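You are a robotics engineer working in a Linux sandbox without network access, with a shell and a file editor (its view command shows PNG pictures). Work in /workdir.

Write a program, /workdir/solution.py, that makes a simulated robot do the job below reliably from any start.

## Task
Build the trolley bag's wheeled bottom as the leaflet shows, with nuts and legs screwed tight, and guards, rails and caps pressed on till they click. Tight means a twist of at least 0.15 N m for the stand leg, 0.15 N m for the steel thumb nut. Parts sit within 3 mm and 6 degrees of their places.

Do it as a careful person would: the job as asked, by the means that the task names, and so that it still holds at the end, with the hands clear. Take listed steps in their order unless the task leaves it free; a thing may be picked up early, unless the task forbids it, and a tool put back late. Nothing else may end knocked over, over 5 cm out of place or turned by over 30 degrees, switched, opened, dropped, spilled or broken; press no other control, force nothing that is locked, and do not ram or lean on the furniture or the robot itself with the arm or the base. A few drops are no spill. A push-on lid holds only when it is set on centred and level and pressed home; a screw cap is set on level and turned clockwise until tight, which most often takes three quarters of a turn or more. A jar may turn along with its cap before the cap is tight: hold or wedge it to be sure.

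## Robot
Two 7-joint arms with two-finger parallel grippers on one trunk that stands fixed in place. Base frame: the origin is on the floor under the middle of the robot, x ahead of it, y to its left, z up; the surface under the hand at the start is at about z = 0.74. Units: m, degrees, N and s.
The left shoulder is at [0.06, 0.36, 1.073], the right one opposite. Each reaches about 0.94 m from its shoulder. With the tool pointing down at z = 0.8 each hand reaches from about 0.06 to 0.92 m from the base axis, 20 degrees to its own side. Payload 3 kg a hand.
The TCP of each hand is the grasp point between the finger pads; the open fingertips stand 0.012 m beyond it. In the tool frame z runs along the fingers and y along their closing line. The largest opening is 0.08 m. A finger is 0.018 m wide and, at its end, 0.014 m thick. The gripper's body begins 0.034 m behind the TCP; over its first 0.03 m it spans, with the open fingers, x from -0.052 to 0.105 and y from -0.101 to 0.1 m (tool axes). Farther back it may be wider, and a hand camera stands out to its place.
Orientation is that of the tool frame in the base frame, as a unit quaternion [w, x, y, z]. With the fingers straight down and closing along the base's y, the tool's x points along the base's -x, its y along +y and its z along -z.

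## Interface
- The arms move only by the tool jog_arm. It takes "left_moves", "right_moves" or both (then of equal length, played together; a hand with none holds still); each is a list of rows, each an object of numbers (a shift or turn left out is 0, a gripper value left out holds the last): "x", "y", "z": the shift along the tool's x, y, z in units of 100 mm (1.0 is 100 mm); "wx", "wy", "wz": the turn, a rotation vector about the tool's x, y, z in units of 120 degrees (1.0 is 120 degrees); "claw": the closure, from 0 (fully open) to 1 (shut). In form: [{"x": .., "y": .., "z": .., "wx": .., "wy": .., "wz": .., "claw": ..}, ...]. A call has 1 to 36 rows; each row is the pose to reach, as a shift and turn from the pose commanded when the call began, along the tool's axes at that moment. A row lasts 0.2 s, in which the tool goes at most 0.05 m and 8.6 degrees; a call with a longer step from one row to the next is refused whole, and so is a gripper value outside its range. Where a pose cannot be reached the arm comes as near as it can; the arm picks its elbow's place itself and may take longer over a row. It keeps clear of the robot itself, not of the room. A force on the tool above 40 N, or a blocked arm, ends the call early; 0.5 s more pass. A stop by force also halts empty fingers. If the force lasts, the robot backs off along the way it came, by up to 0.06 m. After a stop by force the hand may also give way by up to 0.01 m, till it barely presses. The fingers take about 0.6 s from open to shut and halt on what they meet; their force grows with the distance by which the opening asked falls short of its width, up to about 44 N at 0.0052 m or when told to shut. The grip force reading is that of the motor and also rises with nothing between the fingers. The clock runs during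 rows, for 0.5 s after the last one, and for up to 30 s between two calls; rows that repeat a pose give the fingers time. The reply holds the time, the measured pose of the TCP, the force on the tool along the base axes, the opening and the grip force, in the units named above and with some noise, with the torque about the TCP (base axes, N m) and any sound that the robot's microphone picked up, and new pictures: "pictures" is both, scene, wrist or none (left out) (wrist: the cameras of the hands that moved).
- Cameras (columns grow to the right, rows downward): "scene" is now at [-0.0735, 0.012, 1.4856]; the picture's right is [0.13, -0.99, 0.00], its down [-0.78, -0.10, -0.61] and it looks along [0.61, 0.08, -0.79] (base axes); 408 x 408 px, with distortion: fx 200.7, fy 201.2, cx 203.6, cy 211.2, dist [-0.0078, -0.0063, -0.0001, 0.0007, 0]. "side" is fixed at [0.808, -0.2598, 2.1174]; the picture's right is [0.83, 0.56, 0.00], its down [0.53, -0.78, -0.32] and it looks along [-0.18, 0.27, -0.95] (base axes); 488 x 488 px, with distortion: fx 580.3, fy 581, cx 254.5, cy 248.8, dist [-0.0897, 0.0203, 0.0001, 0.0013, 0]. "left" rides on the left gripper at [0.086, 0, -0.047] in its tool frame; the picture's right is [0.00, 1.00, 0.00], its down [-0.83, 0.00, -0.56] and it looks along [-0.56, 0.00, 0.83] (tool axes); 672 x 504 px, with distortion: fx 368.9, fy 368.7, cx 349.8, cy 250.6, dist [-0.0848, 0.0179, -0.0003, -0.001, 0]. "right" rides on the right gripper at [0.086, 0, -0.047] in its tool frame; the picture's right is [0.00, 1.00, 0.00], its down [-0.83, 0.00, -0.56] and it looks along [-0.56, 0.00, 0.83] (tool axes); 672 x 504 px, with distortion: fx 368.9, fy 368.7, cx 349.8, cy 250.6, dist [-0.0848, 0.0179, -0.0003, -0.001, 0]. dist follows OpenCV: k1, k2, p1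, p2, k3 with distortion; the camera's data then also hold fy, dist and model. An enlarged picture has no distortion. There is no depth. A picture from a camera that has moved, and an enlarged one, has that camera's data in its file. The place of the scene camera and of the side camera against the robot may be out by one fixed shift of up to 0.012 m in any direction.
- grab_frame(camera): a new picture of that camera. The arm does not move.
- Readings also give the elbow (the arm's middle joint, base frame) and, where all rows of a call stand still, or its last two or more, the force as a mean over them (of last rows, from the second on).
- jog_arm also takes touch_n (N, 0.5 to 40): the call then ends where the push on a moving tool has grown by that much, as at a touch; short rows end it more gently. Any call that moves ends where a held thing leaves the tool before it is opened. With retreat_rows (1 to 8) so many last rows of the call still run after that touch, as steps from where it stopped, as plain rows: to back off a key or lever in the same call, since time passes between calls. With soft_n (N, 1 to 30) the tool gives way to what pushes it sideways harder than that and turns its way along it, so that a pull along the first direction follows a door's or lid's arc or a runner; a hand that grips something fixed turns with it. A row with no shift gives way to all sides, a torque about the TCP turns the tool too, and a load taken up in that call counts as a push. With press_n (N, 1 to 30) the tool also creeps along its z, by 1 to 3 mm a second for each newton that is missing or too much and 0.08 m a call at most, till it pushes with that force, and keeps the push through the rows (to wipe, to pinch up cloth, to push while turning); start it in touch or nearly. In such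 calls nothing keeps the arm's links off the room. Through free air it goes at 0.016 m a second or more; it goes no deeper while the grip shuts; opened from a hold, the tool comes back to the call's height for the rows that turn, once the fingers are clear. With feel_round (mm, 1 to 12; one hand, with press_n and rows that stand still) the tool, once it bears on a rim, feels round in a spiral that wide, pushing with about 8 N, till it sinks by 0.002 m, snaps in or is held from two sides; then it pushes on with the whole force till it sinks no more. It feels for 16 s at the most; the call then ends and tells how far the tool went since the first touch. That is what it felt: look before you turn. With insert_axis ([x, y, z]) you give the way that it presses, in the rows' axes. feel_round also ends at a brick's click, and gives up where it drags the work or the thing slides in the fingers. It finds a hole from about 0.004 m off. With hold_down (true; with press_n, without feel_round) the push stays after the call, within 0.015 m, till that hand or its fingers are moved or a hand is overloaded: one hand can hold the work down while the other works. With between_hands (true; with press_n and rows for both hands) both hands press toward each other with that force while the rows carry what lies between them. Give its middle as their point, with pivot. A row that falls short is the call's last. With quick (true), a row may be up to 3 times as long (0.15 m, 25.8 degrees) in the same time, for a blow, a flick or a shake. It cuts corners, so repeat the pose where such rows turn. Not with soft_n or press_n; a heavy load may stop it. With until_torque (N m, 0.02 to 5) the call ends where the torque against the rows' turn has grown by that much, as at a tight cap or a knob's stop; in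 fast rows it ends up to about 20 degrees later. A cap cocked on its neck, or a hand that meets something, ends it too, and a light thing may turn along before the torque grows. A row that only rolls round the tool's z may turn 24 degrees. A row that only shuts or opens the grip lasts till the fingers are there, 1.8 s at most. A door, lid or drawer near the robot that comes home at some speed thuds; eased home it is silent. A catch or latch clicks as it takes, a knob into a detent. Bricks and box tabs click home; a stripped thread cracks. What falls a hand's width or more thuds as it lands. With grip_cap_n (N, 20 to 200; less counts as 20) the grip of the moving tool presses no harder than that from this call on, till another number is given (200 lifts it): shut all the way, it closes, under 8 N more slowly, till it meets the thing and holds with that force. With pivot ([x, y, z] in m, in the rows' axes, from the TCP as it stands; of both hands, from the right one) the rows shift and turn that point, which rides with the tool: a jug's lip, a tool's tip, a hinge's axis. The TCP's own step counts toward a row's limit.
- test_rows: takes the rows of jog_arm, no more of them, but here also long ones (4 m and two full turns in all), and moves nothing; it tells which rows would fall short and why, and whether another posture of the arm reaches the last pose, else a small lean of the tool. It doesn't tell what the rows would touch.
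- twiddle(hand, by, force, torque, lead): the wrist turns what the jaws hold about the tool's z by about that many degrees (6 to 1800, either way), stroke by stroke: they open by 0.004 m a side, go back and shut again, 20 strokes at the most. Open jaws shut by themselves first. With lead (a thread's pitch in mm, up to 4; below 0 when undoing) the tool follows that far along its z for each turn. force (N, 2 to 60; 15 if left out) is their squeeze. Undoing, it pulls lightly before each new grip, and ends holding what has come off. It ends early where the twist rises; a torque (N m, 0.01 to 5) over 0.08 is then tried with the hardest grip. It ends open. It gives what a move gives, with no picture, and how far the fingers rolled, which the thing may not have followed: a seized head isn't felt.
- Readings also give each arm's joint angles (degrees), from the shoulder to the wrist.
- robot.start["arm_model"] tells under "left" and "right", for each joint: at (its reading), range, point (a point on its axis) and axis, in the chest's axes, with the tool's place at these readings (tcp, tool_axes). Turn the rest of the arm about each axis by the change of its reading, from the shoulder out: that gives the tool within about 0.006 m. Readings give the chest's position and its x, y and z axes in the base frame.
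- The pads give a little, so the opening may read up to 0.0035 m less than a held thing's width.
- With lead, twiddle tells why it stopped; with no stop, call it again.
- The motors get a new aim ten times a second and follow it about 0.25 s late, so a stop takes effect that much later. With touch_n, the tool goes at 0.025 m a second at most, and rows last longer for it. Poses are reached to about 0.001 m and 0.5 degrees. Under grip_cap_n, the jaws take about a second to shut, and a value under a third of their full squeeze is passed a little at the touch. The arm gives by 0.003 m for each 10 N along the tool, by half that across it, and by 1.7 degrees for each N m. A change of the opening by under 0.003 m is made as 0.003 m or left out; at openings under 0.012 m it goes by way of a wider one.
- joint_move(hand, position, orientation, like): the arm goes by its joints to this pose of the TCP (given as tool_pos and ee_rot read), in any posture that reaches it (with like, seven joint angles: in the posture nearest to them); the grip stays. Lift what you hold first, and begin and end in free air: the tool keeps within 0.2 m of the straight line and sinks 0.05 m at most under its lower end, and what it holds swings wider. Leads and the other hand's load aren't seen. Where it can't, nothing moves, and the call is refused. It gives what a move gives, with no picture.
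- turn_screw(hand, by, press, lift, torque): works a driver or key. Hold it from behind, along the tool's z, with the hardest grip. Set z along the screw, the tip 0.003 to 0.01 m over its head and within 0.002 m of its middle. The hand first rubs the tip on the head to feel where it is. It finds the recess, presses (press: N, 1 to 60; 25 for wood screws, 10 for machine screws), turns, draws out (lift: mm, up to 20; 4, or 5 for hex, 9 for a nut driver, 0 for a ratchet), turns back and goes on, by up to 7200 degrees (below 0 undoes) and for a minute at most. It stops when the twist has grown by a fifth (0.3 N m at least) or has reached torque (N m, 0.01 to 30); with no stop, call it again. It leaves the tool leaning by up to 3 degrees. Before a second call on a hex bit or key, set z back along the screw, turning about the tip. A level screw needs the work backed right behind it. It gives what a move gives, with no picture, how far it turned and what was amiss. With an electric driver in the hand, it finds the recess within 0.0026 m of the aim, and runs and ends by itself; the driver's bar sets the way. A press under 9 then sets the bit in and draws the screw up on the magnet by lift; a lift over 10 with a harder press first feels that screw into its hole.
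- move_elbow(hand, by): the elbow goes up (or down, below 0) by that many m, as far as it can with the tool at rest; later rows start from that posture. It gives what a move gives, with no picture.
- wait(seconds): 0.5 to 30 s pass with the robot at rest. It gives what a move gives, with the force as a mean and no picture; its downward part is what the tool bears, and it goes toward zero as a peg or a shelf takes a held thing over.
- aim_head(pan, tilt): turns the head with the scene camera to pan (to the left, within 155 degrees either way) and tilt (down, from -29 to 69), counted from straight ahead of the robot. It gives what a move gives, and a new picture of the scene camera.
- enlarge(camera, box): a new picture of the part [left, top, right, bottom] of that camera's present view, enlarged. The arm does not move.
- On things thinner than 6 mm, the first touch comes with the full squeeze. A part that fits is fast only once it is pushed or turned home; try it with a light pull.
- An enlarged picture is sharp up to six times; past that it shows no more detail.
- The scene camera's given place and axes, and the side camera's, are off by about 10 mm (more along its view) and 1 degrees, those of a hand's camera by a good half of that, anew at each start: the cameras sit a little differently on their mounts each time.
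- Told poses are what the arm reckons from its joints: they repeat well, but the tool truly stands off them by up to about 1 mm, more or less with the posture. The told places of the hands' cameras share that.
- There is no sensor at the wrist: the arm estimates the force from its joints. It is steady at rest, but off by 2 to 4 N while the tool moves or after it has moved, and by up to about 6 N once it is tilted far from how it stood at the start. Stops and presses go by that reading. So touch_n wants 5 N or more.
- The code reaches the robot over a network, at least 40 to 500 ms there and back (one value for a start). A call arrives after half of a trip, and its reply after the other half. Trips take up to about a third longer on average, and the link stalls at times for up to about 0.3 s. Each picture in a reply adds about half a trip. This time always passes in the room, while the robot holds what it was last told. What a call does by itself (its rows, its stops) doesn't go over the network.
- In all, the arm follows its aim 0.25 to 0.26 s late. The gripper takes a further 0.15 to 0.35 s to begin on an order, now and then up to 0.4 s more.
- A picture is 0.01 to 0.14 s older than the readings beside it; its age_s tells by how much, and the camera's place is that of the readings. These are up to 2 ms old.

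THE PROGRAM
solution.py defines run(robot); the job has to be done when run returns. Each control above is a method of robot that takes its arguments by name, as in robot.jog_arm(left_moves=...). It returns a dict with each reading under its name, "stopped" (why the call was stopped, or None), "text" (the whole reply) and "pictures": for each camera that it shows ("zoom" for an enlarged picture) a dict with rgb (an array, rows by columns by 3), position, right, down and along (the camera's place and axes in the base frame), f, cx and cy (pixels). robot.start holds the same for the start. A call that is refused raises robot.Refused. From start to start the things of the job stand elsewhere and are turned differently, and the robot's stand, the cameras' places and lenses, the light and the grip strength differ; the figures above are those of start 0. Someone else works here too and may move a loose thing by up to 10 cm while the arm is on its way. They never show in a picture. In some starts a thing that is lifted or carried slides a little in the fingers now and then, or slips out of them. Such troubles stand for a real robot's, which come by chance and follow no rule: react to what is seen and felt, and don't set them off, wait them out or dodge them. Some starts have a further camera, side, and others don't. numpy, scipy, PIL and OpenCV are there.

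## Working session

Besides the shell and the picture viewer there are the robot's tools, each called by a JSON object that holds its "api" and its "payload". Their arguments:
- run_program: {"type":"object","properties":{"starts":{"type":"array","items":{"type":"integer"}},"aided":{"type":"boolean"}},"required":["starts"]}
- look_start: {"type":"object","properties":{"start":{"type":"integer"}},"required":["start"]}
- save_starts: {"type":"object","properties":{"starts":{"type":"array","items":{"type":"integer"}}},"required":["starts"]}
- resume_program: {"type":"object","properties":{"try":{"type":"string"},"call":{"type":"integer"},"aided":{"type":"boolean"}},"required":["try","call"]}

Start 0 reads:
time_s: 0.0
left_tool_pos: [0.4522, 0.4386, 1.0379]
left_ee_rot: [0.0, -0.001, 1.0, 0.0]
left_contact_force: [0.0, 0.0, 0.0]
left_wrist_torque: [0.0, 0.0, 0.0]
left_grip_width: 0.0799
left_grip_force: 0.0
left_joint angles: [-12.2, -23.6, 0.9, 148.2, 0.4, 55.3, -11.6]
left_elbow: [0.011, 0.3481, 1.396]
right_tool_pos: [0.6233, -0.0229, 0.988]
right_ee_rot: [0.0, 0.0, 1.0, 0.001]
right_contact_force: [0.0, 0.0, 0.0]
right_wrist_torque: [0.0, 0.0, 0.0]
right_grip_width: 0.0799
right_grip_force: 0.0
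right_joint angles: [26.4, 23.2, 5.1, 99.3, -2.3, 57.6, 32.3]
right_elbow: [0.2359, -0.2638, 1.331]
chest position: [-0.0001, -0.0001, 1.0729]
chest axes: [[1.0, 0.0004, 0.0], [-0.0004, 1.0, 0.0], [0.0, 0.0, 1.0]]
head pan, tilt: [7.6, 52.3]
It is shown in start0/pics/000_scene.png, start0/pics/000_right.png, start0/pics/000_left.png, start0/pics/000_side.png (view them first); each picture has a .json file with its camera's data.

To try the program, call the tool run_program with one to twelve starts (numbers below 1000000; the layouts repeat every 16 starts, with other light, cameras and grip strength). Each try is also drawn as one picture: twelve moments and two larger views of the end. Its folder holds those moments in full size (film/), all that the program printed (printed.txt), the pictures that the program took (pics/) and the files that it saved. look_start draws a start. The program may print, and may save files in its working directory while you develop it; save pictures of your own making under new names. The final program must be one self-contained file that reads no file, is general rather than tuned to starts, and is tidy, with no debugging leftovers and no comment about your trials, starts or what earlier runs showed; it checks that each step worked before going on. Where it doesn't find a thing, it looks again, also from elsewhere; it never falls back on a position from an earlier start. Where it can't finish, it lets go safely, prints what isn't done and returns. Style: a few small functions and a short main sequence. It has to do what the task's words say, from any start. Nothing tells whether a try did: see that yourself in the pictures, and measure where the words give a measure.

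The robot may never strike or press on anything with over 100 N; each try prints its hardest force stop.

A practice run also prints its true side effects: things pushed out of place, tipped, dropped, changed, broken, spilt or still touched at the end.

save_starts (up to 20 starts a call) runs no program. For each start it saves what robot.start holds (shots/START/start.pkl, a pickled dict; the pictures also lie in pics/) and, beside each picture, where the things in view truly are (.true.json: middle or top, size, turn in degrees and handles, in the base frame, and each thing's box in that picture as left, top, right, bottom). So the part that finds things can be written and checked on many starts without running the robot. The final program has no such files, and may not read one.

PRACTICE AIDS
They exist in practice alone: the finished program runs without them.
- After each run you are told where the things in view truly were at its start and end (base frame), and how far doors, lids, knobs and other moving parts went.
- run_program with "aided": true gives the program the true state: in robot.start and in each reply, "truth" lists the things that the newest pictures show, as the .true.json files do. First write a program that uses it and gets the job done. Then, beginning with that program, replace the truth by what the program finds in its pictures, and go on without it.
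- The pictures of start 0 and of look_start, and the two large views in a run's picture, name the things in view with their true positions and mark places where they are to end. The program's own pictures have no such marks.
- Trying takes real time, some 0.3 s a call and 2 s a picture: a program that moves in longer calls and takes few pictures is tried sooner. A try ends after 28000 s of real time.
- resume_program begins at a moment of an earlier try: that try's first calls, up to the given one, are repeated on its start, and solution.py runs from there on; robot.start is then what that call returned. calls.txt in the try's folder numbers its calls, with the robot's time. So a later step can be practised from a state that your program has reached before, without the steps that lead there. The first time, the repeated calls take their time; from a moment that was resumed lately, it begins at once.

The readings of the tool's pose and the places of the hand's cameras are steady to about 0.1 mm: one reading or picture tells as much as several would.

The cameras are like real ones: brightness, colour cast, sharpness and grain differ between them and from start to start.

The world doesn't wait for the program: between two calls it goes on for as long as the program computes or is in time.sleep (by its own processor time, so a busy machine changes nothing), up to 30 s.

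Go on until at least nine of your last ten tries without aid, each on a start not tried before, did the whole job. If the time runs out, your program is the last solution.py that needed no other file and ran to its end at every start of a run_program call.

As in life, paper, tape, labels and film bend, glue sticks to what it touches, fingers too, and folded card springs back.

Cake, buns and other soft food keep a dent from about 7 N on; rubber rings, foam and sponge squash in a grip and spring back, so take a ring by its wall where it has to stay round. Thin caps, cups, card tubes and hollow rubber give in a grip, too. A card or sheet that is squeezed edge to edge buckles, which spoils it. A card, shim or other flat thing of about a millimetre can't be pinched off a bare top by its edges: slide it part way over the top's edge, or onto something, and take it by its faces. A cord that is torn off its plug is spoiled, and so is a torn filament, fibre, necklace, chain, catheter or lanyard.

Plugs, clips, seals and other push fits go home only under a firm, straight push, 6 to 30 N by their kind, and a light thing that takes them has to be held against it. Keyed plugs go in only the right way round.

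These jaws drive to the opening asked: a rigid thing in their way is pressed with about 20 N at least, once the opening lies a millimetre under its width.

```bash
cd /workdir; ls -laR . | head -50; cat start0/pics/*.json; nproc; free -g; python3 -c "import cv2, scipy, numpy; print(cv2.__version__, scipy.__version__, numpy.__version__)"; pip list 2>/dev/null
```

```text
.:
total 16
drwxr-xr-x  4 agent agent 4096 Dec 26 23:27 .
drwxr-xr-x 22 root  root  4096 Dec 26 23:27 ..
drwxr-xr-x  2 agent agent 4096 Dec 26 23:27 pics
drwxr-xr-x  3 agent agent 4096 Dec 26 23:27 start0

./pics:
total 8
drwxr-xr-x 2 agent agent 4096 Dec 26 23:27 .
drwxr-xr-x 4 agent agent 4096 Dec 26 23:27 ..

./start0:
total 12
drwxr-xr-x 3 agent agent 4096 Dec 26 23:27 .
drwxr-xr-x 4 agent agent 4096 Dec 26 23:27 ..
drwxr-xr-x 2 agent agent 4096 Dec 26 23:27 pics

./start0/pics:
total 1532
drwxr-xr-x 2 agent agent   4096 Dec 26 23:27 .
drwxr-xr-x 3 agent agent   4096 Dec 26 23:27 ..
-rw-r--r-- 1 agent agent    273 Jan  1  1970 000_left.json
-rw-r--r-- 1 agent agent 504681 Jan  1  1970 000_left.png
-rw-r--r-- 1 agent agent    274 Jan  1  1970 000_right.json
-rw-r--r-- 1 agent agent 398448 Jan  1  1970 000_right.png
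-rw-r--r-- 1 agent agent    277 Jan  1  1970 000_scene.json
-rw-r--r-- 1 agent agent 236548 Jan  1  1970 000_scene.png
-rw-r--r-- 1 agent agent    275 Jan  1  1970 000_side.json
-rw-r--r-- 1 agent agent 395062 Jan  1  1970 000_side.png
{"position": [0.3661, 0.4379, 1.086], "right": [-0.0008, 1.0, 0.0008], "down": [0.8267, 0.0003, 0.5627], "along": [0.5627, 0.0011, -0.8267], "f": 368.9, "cx": 349.8, "cy": 250.6, "fy": 368.7, "dist": [-0.0848, 0.0179, -0.0003, -0.001, 0], "model": "radial", "age_s": 0.036}{"position": [0.5364, -0.0218, 1.0343], "right": [0.0001, 1.0, 0.0018], "down": [0.8272, -0.0012, 0.5618], "along": [0.5618, 0.0014, -0.8272], "f": 368.9, "cx": 349.8, "cy": 250.6, "fy": 368.7, "dist": [-0.0848, 0.0179, -0.0003, -0.001, 0], "model": "radial", "age_s": 0.03}{"position": [-0.0735, 0.012, 1.4856], "right": [0.1325, -0.9912, 0.0], "down": [-0.7847, -0.1049, -0.6109], "along": [0.6055, 0.081, -0.7917], "f": 200.7, "cx": 203.6, "cy": 211.2, "fy": 201.2, "dist": [-0.0078, -0.0063, -0.0001, 0.0007, 0], "model": "radial", "age_s": 0.021}{"position": [0.808, -0.2598, 2.1174], "right": [0.8276, 0.5613, 0.0], "down": [0.5315, -0.7836, -0.3216], "along": [-0.1805, 0.2662, -0.9469], "f": 580.3, "cx": 254.5, "cy": 248.8, "fy": 581.0, "dist": [-0.0897, 0.0203, 0.0001, 0.0013, 0], "model": "radial", "age_s": 0.101}2
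               total        used        free      shared  buff/cache   available
Mem:               3           0           3           0           0           3
Swap:              0           0           0
4.12.0 1.16.1 2.3.5
```

View /workdir/start0/pics/000_scene.png

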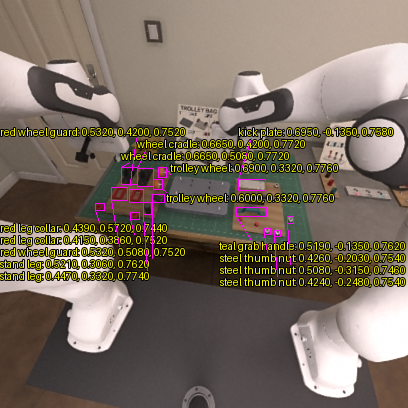

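View /workdir/start0/pics/000_right.png

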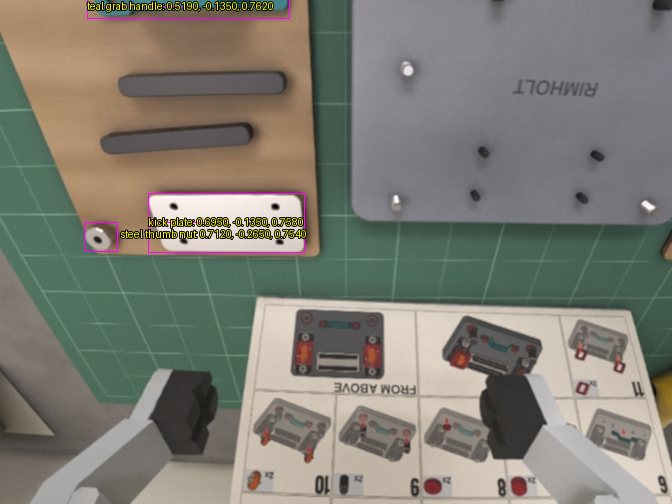

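View /workdir/start0/pics/000_left.png

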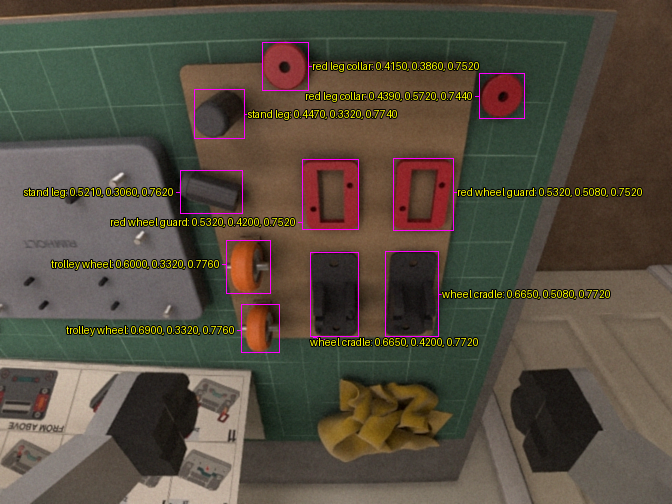

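View /workdir/start0/pics/000_side.png

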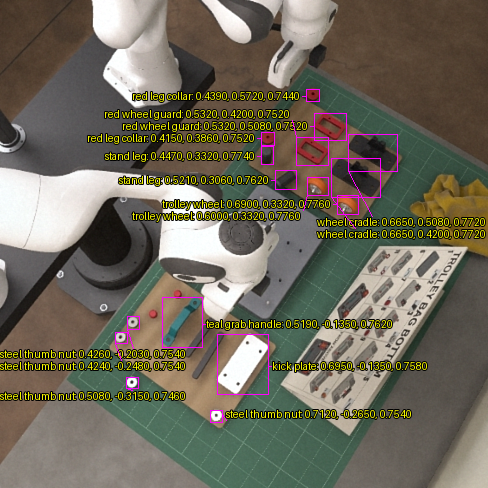

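{"api": "save_starts", "payload": {"starts": [0,1,2,3,4,5,6,7,8,9,10,11,12,13,14,15]}}

```text
shots/0: start.pkl, pics/000_scene.true.json, pics/000_right.true.json, pics/000_left.true.json, pics/000_side.true.json
shots/1: start.pkl, pics/000_scene.true.json, pics/000_right.true.json, pics/000_left.true.json, pics/000_side.true.json
shots/2: start.pkl, pics/000_scene.true.json, pics/000_right.true.json, pics/000_left.true.json, pics/000_side.true.json
shots/3: start.pkl, pics/000_scene.true.json, pics/000_right.true.json, pics/000_left.true.json, pics/000_side.true.json
shots/4: start.pkl, pics/000_scene.true.json, pics/000_right.true.json, pics/000_left.true.json, pics/000_side.true.json
shots/5: start.pkl, pics/000_scene.true.json, pics/000_right.true.json, pics/000_left.true.json, pics/000_side.true.json
shots/6: start.pkl, pics/000_scene.true.json, pics/000_right.true.json, pics/000_left.true.json, pics/000_side.true.json
shots/7: start.pkl, pics/000_scene.true.json, pics/000_right.true.json, pics/000_left.true.json, pics/000_side.true.json
shots/8: start.pkl, pics/000_scene.true.json, pics/000_right.true.json, pics/000_left.true.json, pics/000_side.true.json
shots/9: start.pkl, pics/000_scene.true.json, pics/000_right.true.json, pics/000_left.true.json, pics/000_side.true.json
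shots/10: start.pkl, pics/000_scene.true.json, pics/000_right.true.json, pics/000_left.true.json, pics/000_side.true.json
shots/11: start.pkl, pics/000_scene.true.json, pics/000_right.true.json, pics/000_left.true.json, pics/000_side.true.json
shots/12: start.pkl, pics/000_scene.true.json, pics/000_right.true.json, pics/000_left.true.json, pics/000_side.true.json
shots/13: start.pkl, pics/000_scene.true.json, pics/000_right.true.json, pics/000_left.true.json, pics/000_side.true.json
shots/14: start.pkl, pics/000_scene.true.json, pics/000_right.true.json, pics/000_left.true.json, pics/000_side.true.json
shots/15: start.pkl, pics/000_scene.true.json, pics/000_right.true.json, pics/000_left.true.json, pics/000_side.true.json
```

```bash
cd /workdir; ls shots/0 shots/0/pics shots/1/pics; for c in scene right left side; do echo $c; cat shots/0/pics/000_$c.true.json; echo; done; python3 -c "
import pickle
s=pickle.load(open('shots/0/start.pkl','rb'))
for k,v in s.items():
    if k=='pictures':
        for c,p in v.items(): print(c,{a:(b if a!='rgb' else b.shape) for a,b in p.items()})
    else: print(k,repr(v))
"
```

```text
shots/0:
pics
start.pkl

shots/0/pics:
000_left.json
000_left.png
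000_left.true.json
000_right.json
000_right.png
000_right.true.json
000_scene.json
000_scene.png
000_scene.true.json
000_side.json
000_side.png
000_side.true.json

shots/1/pics:
000_left.json
000_left.png
000_left.true.json
000_right.json
000_right.png
000_right.true.json
000_scene.json
000_scene.png
000_scene.true.json
000_side.json
000_side.png
000_side.true.json
scene
{"time_s": 0.0, "things": [{"name": "wheel cradle", "centre": [0.665, 0.508, 0.772], "size": [0.052, 0.128, 0.049], "yaw": -90.0, "tilt": 0, "foot_top_z": [0.748, 0.797], "box": [121, 167, 137, 184]}, {"name": "trolley wheel", "centre": [0.69, 0.332, 0.776], "size": [0.054, 0.054, 0.044], "yaw": 11.0, "tilt": 90, "foot_top_z": [0.749, 0.803], "box": [158, 167, 166, 177]}, {"name": "red leg collar", "centre": [0.439, 0.572, 0.744], "size": [0.036, 0.034, 0.009], "yaw": -5.0, "tilt": 0, "foot_top_z": [0.74, 0.749], "box": [95, 203, 104, 210]}, {"name": "wheel cradle", "centre": [0.665, 0.42, 0.772], "size": [0.052, 0.128, 0.049], "yaw": -90.0, "tilt": 0, "foot_top_z": [0.748, 0.797], "box": [137, 168, 153, 186]}, {"name": "trolley wheel", "centre": [0.6, 0.332, 0.776], "size": [0.054, 0.054, 0.044], "yaw": 11.0, "tilt": 90, "foot_top_z": [0.749, 0.803], "box": [153, 179, 162, 189]}, {"name": "red leg collar", "centre": [0.415, 0.386, 0.752], "size": [0.036, 0.034, 0.009], "yaw": -107.0, "tilt": 0, "foot_top_z": [0.748, 0.757], "box": [130, 212, 139, 219]}, {"name": "kick plate", "centre": [0.695, -0.135, 0.758], "size": [0.134, 0.058, 0.004], "yaw": -90.0, "tilt": 0, "foot_top_z": [0.756, 0.76], "box": [238, 179, 265, 190]}, {"name": "teal grab handle", "centre": [0.519, -0.135, 0.762], "size": [0.134, 0.024, 0.028], "yaw": -90.0, "tilt": 0, "foot_top_z": [0.748, 0.776], "box": [236, 207, 266, 216]}, {"name":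 "steel thumb nut", "centre": [0.712, -0.265, 0.754], "size": [0.026, 0.024, 0.012], "yaw": -11.0, "tilt": 0, "foot_top_z": [0.748, 0.76]}, {"name": "steel thumb nut", "centre": [0.426, -0.203, 0.754], "size": [0.026, 0.024, 0.012], "yaw": -157.0, "tilt": 0, "foot_top_z": [0.748, 0.76], "box": [264, 228, 270, 234]}, {"name": "steel thumb nut", "centre": [0.508, -0.315, 0.746], "size": [0.026, 0.024, 0.012], "yaw": -44.0, "tilt": 0, "foot_top_z": [0.74, 0.752], "box": [287, 216, 293, 223]}, {"name": "steel thumb nut", "centre": [0.424, -0.248, 0.754], "size": [0.026, 0.024, 0.012], "yaw": -40.0, "tilt": 0, "foot_top_z": [0.748, 0.76], "box": [274, 230, 280, 236]}, {"name": "red wheel guard", "centre": [0.532, 0.508, 0.752], "size": [0.052, 0.072, 0.009], "yaw": -90.0, "tilt": 0, "foot_top_z": [0.748, 0.757], "box": [111, 187, 127, 200]}, {"name": "red wheel guard", "centre": [0.532, 0.42, 0.752], "size": [0.052, 0.072, 0.009], "yaw": -90.0, "tilt": 0, "foot_top_z": [0.748, 0.757], "box": [129, 189, 143, 202]}, {"name": "stand leg", "centre": [0.521, 0.306, 0.762], "size": [0.028, 0.028, 0.052], "yaw": -109.0, "tilt": 92, "foot_top_z": [0.747, 0.776], "box": [152, 194, 164, 202]}, {"name": "stand leg", "centre": [0.447, 0.332, 0.774], "size": [0.028, 0.028, 0.052], "yaw": 90.0, "tilt": 0, "foot_top_z": [0.748, 0.8], "box": [143, 202, 151, 214]}]}
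right
{"time_s": 0.0, "things": [{"name": "wheel cradle", "centre": [0.665, 0.508, 0.772], "size": [0.052, 0.128, 0.049], "yaw": -90.0, "tilt": 0, "foot_top_z": [0.748, 0.797]}, {"name": "trolley wheel", "centre": [0.69, 0.332, 0.776], "size": [0.054, 0.054, 0.044], "yaw": 11.0, "tilt": 90, "foot_top_z": [0.749, 0.803]}, {"name": "red leg collar", "centre": [0.439, 0.572, 0.744], "size": [0.036, 0.034, 0.009], "yaw": -5.0, "tilt": 0, "foot_top_z": [0.74, 0.749]}, {"name": "wheel cradle", "centre": [0.665, 0.42, 0.772], "size": [0.052, 0.128, 0.049], "yaw": -90.0, "tilt": 0, "foot_top_z": [0.748, 0.797]}, {"name": "trolley wheel", "centre": [0.6, 0.332, 0.776], "size": [0.054, 0.054, 0.044], "yaw": 11.0, "tilt": 90, "foot_top_z": [0.749, 0.803]}, {"name": "red leg collar", "centre": [0.415, 0.386, 0.752], "size": [0.036, 0.034, 0.009], "yaw": -107.0, "tilt": 0, "foot_top_z": [0.748, 0.757]}, {"name": "kick plate", "centre": [0.695, -0.135, 0.758], "size": [0.134, 0.058, 0.004], "yaw": -90.0, "tilt": 0, "foot_top_z": [0.756, 0.76], "box": [148, 193, 304, 252]}, {"name": "teal grab handle", "centre": [0.519, -0.135, 0.762], "size": [0.134, 0.024, 0.028], "yaw": -90.0, "tilt": 0, "foot_top_z": [0.748, 0.776], "box": [87, -27, 289, 18]}, {"name": "steel thumb nut", "centre": [0.712, -0.265, 0.754], "size": [0.026, 0.024, 0.012], "yaw": -11.0, "tilt": 0, "foot_top_z": [0.748, 0.76], "box": [84, 222, 117, 251]}, {"name": "steel thumb nut", "centre": [0.426, -0.203, 0.754], "size": [0.026, 0.024, 0.012], "yaw": -157.0, "tilt": 0, "foot_top_z": [0.748, 0.76]}, {"name": "steel thumb nut", "centre": [0.508, -0.315, 0.746], "size": [0.026, 0.024, 0.012], "yaw": -44.0, "tilt": 0, "foot_top_z": [0.74, 0.752]}, {"name": "steel thumb nut", "centre": [0.424, -0.248, 0.754], "size": [0.026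, 0.024, 0.012], "yaw": -40.0, "tilt": 0, "foot_top_z": [0.748, 0.76]}, {"name": "red wheel guard", "centre": [0.532, 0.508, 0.752], "size": [0.052, 0.072, 0.009], "yaw": -90.0, "tilt": 0, "foot_top_z": [0.748, 0.757]}, {"name": "red wheel guard", "centre": [0.532, 0.42, 0.752], "size": [0.052, 0.072, 0.009], "yaw": -90.0, "tilt": 0, "foot_top_z": [0.748, 0.757]}, {"name": "stand leg", "centre": [0.521, 0.306, 0.762], "size": [0.028, 0.028, 0.052], "yaw": -109.0, "tilt": 92, "foot_top_z": [0.747, 0.776]}, {"name": "stand leg", "centre": [0.447, 0.332, 0.774], "size": [0.028, 0.028, 0.052], "yaw": 90.0, "tilt": 0, "foot_top_z": [0.748, 0.8]}]}
left
{"time_s": 0.0, "things": [{"name": "wheel cradle", "centre": [0.665, 0.508, 0.772], "size": [0.052, 0.128, 0.049], "yaw": -90.0, "tilt": 0, "foot_top_z": [0.748, 0.797], "box": [385, 251, 438, 336]}, {"name": "trolley wheel", "centre": [0.69, 0.332, 0.776], "size": [0.054, 0.054, 0.044], "yaw": 11.0, "tilt": 90, "foot_top_z": [0.749, 0.803], "box": [241, 304, 279, 352]}, {"name": "red leg collar", "centre": [0.439, 0.572, 0.744], "size": [0.036, 0.034, 0.009], "yaw": -5.0, "tilt": 0, "foot_top_z": [0.74, 0.749], "box": [479, 73, 524, 118]}, {"name": "wheel cradle", "centre": [0.665, 0.42, 0.772], "size": [0.052, 0.128, 0.049], "yaw": -90.0, "tilt": 0, "foot_top_z": [0.748, 0.797], "box": [310, 252, 358, 336]}, {"name": "trolley wheel", "centre": [0.6, 0.332, 0.776], "size": [0.054, 0.054, 0.044], "yaw": 11.0, "tilt": 90, "foot_top_z": [0.749, 0.803], "box": [226, 240, 270, 293]}, {"name": "red leg collar", "centre": [0.415, 0.386, 0.752], "size": [0.036, 0.034, 0.009], "yaw": -107.0, "tilt": 0, "foot_top_z": [0.748, 0.757], "box": [262, 42, 308, 90]}, {"name": "kick plate", "centre": [0.695, -0.135, 0.758], "size": [0.134, 0.058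, 0.004], "yaw": -90.0, "tilt": 0, "foot_top_z": [0.756, 0.76]}, {"name": "teal grab handle", "centre": [0.519, -0.135, 0.762], "size": [0.134, 0.024, 0.028], "yaw": -90.0, "tilt": 0, "foot_top_z": [0.748, 0.776]}, {"name": "steel thumb nut", "centre": [0.712, -0.265, 0.754], "size": [0.026, 0.024, 0.012], "yaw": -11.0, "tilt": 0, "foot_top_z": [0.748, 0.76]}, {"name": "steel thumb nut", "centre": [0.426, -0.203, 0.754], "size": [0.026, 0.024, 0.012], "yaw": -157.0, "tilt": 0, "foot_top_z": [0.748, 0.76]}, {"name": "steel thumb nut", "centre": [0.508, -0.315, 0.746], "size": [0.026, 0.024, 0.012], "yaw": -44.0, "tilt": 0, "foot_top_z": [0.74, 0.752]}, {"name": "steel thumb nut", "centre": [0.424, -0.248, 0.754], "size": [0.026, 0.024, 0.012], "yaw": -40.0, "tilt": 0, "foot_top_z": [0.748, 0.76]}, {"name": "red wheel guard", "centre": [0.532, 0.508, 0.752], "size": [0.052, 0.072, 0.009], "yaw": -90.0, "tilt": 0, "foot_top_z": [0.748, 0.757], "box": [393, 158, 453, 230]}, {"name": "red wheel guard", "centre": [0.532, 0.42, 0.752], "size": [0.052, 0.072, 0.009], "yaw": -90.0, "tilt": 0, "foot_top_z": [0.748, 0.757], "box": [302, 159, 358, 229]}, {"name": "stand leg", "centre": [0.521, 0.306, 0.762], "size": [0.028, 0.028, 0.052], "yaw": -109.0, "tilt": 92, "foot_top_z": [0.747, 0.776], "box": [180, 170, 242, 213]}, {"name": "stand leg", "centre": [0.447, 0.332, 0.774], "size": [0.028, 0.028, 0.052], "yaw": 90.0, "tilt": 0, "foot_top_z": [0.748, 0.8], "box": [194, 89, 244, 138]}]}
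side
{"time_s": 0.0, "things": [{"name": "wheel cradle", "centre": [0.665, 0.508, 0.772], "size": [0.052, 0.128, 0.049], "yaw": -90.0, "tilt": 0, "foot_top_z": [0.748, 0.797], "box": [348, 134, 397, 171]}, {"name": "trolley wheel", "centre": [0.69, 0.332, 0.776], "size": [0.054, 0.054, 0.044], "yaw": 11.0, "tilt": 90, "foot_top_z": [0.749, 0.803], "box": [337, 195, 358, 214]}, {"name": "red leg collar", "centre": [0.439, 0.572, 0.744], "size": [0.036, 0.034, 0.009], "yaw": -5.0, "tilt": 0, "foot_top_z": [0.74, 0.749], "box": [306, 89, 319, 101]}, {"name": "wheel cradle", "centre": [0.665, 0.42, 0.772], "size": [0.052, 0.128, 0.049], "yaw": -90.0, "tilt": 0, "foot_top_z": [0.748, 0.797], "box": [331, 158, 380, 197]}, {"name": "trolley wheel", "centre": [0.6, 0.332, 0.776], "size": [0.054, 0.054, 0.044], "yaw": 11.0, "tilt": 90, "foot_top_z": [0.749, 0.803], "box": [307, 177, 328, 195]}, {"name": "red leg collar", "centre": [0.415, 0.386, 0.752], "size": [0.036, 0.034, 0.009], "yaw": -107.0, "tilt": 0, "foot_top_z": [0.748, 0.757], "box": [261, 132, 274, 145]}, {"name": "kick plate", "centre": [0.695, -0.135, 0.758], "size": [0.134, 0.058, 0.004], "yaw": -90.0, "tilt": 0, "foot_top_z": [0.756, 0.76], "box": [217, 334, 268, 394]}, {"name": "teal grab handle", "centre": [0.519, -0.135, 0.762], "size": [0.134, 0.024, 0.028], "yaw": -90.0, "tilt": 0, "foot_top_z": [0.748, 0.776], "box": [162, 297, 202, 347]}, {"name": "steel thumb nut", "centre": [0.712, -0.265, 0.754], "size": [0.026, 0.024, 0.012], "yaw": -11.0, "tilt": 0, "foot_top_z": [0.748, 0.76], "box": [210, 410, 222, 422]}, {"name": "steel thumb nut", "centre": [0.426, -0.203, 0.754], "size": [0.026, 0.024, 0.012], "yaw": -157.0, "tilt": 0, "foot_top_z": [0.748, 0.76], "box": [127, 316, 139, 329]}, {"name": "steel thumb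 nut", "centre": [0.508, -0.315, 0.746], "size": [0.026, 0.024, 0.012], "yaw": -44.0, "tilt": 0, "foot_top_z": [0.74, 0.752], "box": [126, 377, 138, 388]}, {"name": "steel thumb nut", "centre": [0.424, -0.248, 0.754], "size": [0.026, 0.024, 0.012], "yaw": -40.0, "tilt": 0, "foot_top_z": [0.748, 0.76], "box": [115, 332, 127, 343]}, {"name": "red wheel guard", "centre": [0.532, 0.508, 0.752], "size": [0.052, 0.072, 0.009], "yaw": -90.0, "tilt": 0, "foot_top_z": [0.748, 0.757], "box": [314, 113, 346, 140]}, {"name": "red wheel guard", "centre": [0.532, 0.42, 0.752], "size": [0.052, 0.072, 0.009], "yaw": -90.0, "tilt": 0, "foot_top_z": [0.748, 0.757], "box": [296, 137, 328, 165]}, {"name": "stand leg", "centre": [0.521, 0.306, 0.762], "size": [0.028, 0.028, 0.052], "yaw": -109.0, "tilt": 92, "foot_top_z": [0.747, 0.776], "box": [275, 170, 296, 189]}, {"name": "stand leg", "centre": [0.447, 0.332, 0.774], "size": [0.028, 0.028, 0.052], "yaw": 90.0, "tilt": 0, "foot_top_z": [0.748, 0.8], "box": [261, 146, 273, 164]}]}
stopped None
text 'time_s: 0.0\nleft_tool_pos: [0.4522, 0.4386, 1.0379]\nleft_ee_rot: [0.0, -0.001, 1.0, 0.0]\nleft_contact_force: [0.0, 0.0, 0.0]\nleft_wrist_torque: [0.0, 0.0, 0.0]\nleft_grip_width: 0.0799\nleft_grip_force: 0.0\nleft_joint angles: [-12.2, -23.6, 0.9, 148.2, 0.4, 55.3, -11.6]\nleft_elbow: [0.011, 0.3481, 1.396]\nright_tool_pos: [0.6233, -0.0229, 0.988]\nright_ee_rot: [0.0, 0.0, 1.0, 0.001]\nright_contact_force: [0.0, 0.0, 0.0]\nright_wrist_torque: [0.0, 0.0, 0.0]\nright_grip_width: 0.0799\nright_grip_force: 0.0\nright_joint angles: [26.4, 23.2, 5.1, 99.3, -2.3, 57.6, 32.3]\nright_elbow: [0.2359, -0.2638, 1.331]\nchest position: [-0.0001, -0.0001, 1.0729]\nchest axes: [[1.0, 0.0004, 0.0], [-0.0004, 1.0, 0.0], [0.0, 0.0, 1.0]]\nhead pan, tilt: [7.6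, 52.3]'
time_s 0.0
left_tool_pos [0.4522, 0.4386, 1.0379]
left_ee_rot [0.0, -0.001, 1.0, 0.0]
left_contact_force [0.0, 0.0, 0.0]
left_wrist_torque [0.0, 0.0, 0.0]
left_grip_width 0.0799
left_grip_force 0.0
left_joint angles [-12.2, -23.6, 0.9, 148.2, 0.4, 55.3, -11.6]
left_elbow [0.011, 0.3481, 1.396]
right_tool_pos [0.6233, -0.0229, 0.988]
right_ee_rot [0.0, 0.0, 1.0, 0.001]
right_contact_force [0.0, 0.0, 0.0]
right_wrist_torque [0.0, 0.0, 0.0]
right_grip_width 0.0799
right_grip_force 0.0
right_joint angles [26.4, 23.2, 5.1, 99.3, -2.3, 57.6, 32.3]
right_elbow [0.2359, -0.2638, 1.331]
chest position [-0.0001, -0.0001, 1.0729]
chest axes [[1.0, 0.0004, 0.0], [-0.0004, 1.0, 0.0], [0.0, 0.0, 1.0]]
head pan, tilt [7.6, 52.3]
scene {'position': array([-0.0735,  0.012 ,  1.4856]), 'right': array([ 0.1325, -0.9912,  0.    ]), 'down': array([-0.7847, -0.1049, -0.6109]), 'along': array([ 0.6055,  0.081 , -0.7917]), 'f': 200.7, 'cx': 203.6, 'cy': 211.2, 'fy': 201.2, 'dist': array([-0.0078, -0.0063, -0.0001,  0.0007,  0.    ]), 'model': 'radial', 'age_s': 0.021, 'rgb': (408, 408, 3)}
right {'position': array([ 0.5364, -0.0218,  1.0343]), 'right': array([1.0e-04, 1.0e+00, 1.8e-03]), 'down': array([ 0.8272, -0.0012,  0.5618]), 'along': array([ 0.5618,  0.0014, -0.8272]), 'f': 368.9, 'cx': 349.8, 'cy': 250.6, 'fy': 368.7, 'dist': array([-0.0848,  0.0179, -0.0003, -0.001 ,  0.    ]), 'model': 'radial', 'age_s': 0.03, 'rgb': (504, 672, 3)}
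left {'position': array([0.3661, 0.4379, 1.086 ]), 'right': array([-8.e-04,  1.e+00,  8.e-04]), 'down': array([8.267e-01, 3.000e-04, 5.627e-01]), 'along': array([ 0.5627,  0.0011, -0.8267]), 'f': 368.9, 'cx': 349.8, 'cy': 250.6, 'fy': 368.7, 'dist': array([-0.0848,  0.0179, -0.0003, -0.001 ,  0.    ]), 'model': 'radial', 'age_s': 0.036, 'rgb': (504, 672, 3)}
side {'position': array([ 0.808 , -0.2598,  2.1174]), 'right': array([0.8276, 0.5613, 0.    ]), 'down': array([ 0.5315, -0.7836, -0.3216]), 'along': array([-0.1805,  0.2662, -0.9469]), 'f': 580.3, 'cx': 254.5, 'cy': 248.8, 'fy': 581.0, 'dist': array([-0.0897,  0.0203,  0.0001,  0.0013,  0.    ]), 'model': 'radial', 'age_s': 0.101, 'rgb': (488, 488, 3)}
arm_model {'left': {'at': [-12.2, -23.56, 0.87, 148.24, 0.43, 55.31, -11.61], 'range': [[-164.0, 164.0], [-99.0, 99.0], [-164.0, 164.0], [6.0, 174.0], [-164.0, 164.0], [-33.0, 179.0], [-209.0, 119.0]], 'point': [[0.06, 0.36, 0.0], [0.06, 0.36, 0.0], [-0.0634, 0.3333, 0.2897], [0.0107, 0.3481, 0.3226], [0.3661, 0.4206, 0.1719], [0.3661, 0.4206, 0.1719], [0.4523, 0.4384, 0.0649]], 'axis': [[0.0, 0.0, -1.0], [-0.2113, 0.9774, 0.0], [0.3906, 0.0844, -0.9167], [-0.1976, 0.9803, 0.0061], [-0.8054, -0.1659, 0.5691], [-0.2018, 0.9794, -0.0001], [-0.0001, 0.0001, 1.0]], 'slides': [False, False, False, False, False, False, False], 'tcp': [0.4523, 0.4384, -0.0351], 'tool_axes': [[-1.0, -0.0006, -0.0001], [-0.0006, 1.0, -0.0001], [0.0001, -0.0001, -1.0]]}, 'right': {'at': [26.38, 23.2, 5.1, 99.28, -2.27, 57.62, 32.31], 'range': [[-164.0, 164.0], [-99.0, 99.0], [-164.0, 164.0], [6.0, 174.0], [-164.0, 164.0], [-33.0, 179.0], [-209.0, 119.0]], 'point': [[0.06, -0.36, 0.0], [0.06, -0.36, 0.0], [0.1715, -0.3047, 0.2905], [0.2359, -0.2646, 0.2581], [0.549, -0.0703, 0.1221], [0.549, -0.0703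, 0.1221], [0.6233, -0.0232, 0.0151]], 'axis': [[0.0, 0.0, 1.0], [-0.4443, 0.8959, 0.0], [0.3529, 0.175, 0.9192], [-0.5158, 0.856, 0.035], [0.7135, 0.4518, -0.5355], [-0.5341, 0.8454, 0.0016], [-0.0007, 0.0014, -1.0]], 'slides': [False, False, False, False, False, False, False], 'tcp': [0.6233, -0.0231, -0.0849], 'tool_axes': [[-1.0, 0.0005, 0.0007], [0.0005, 1.0, 0.0014], [-0.0007, 0.0014, -1.0]]}}
```

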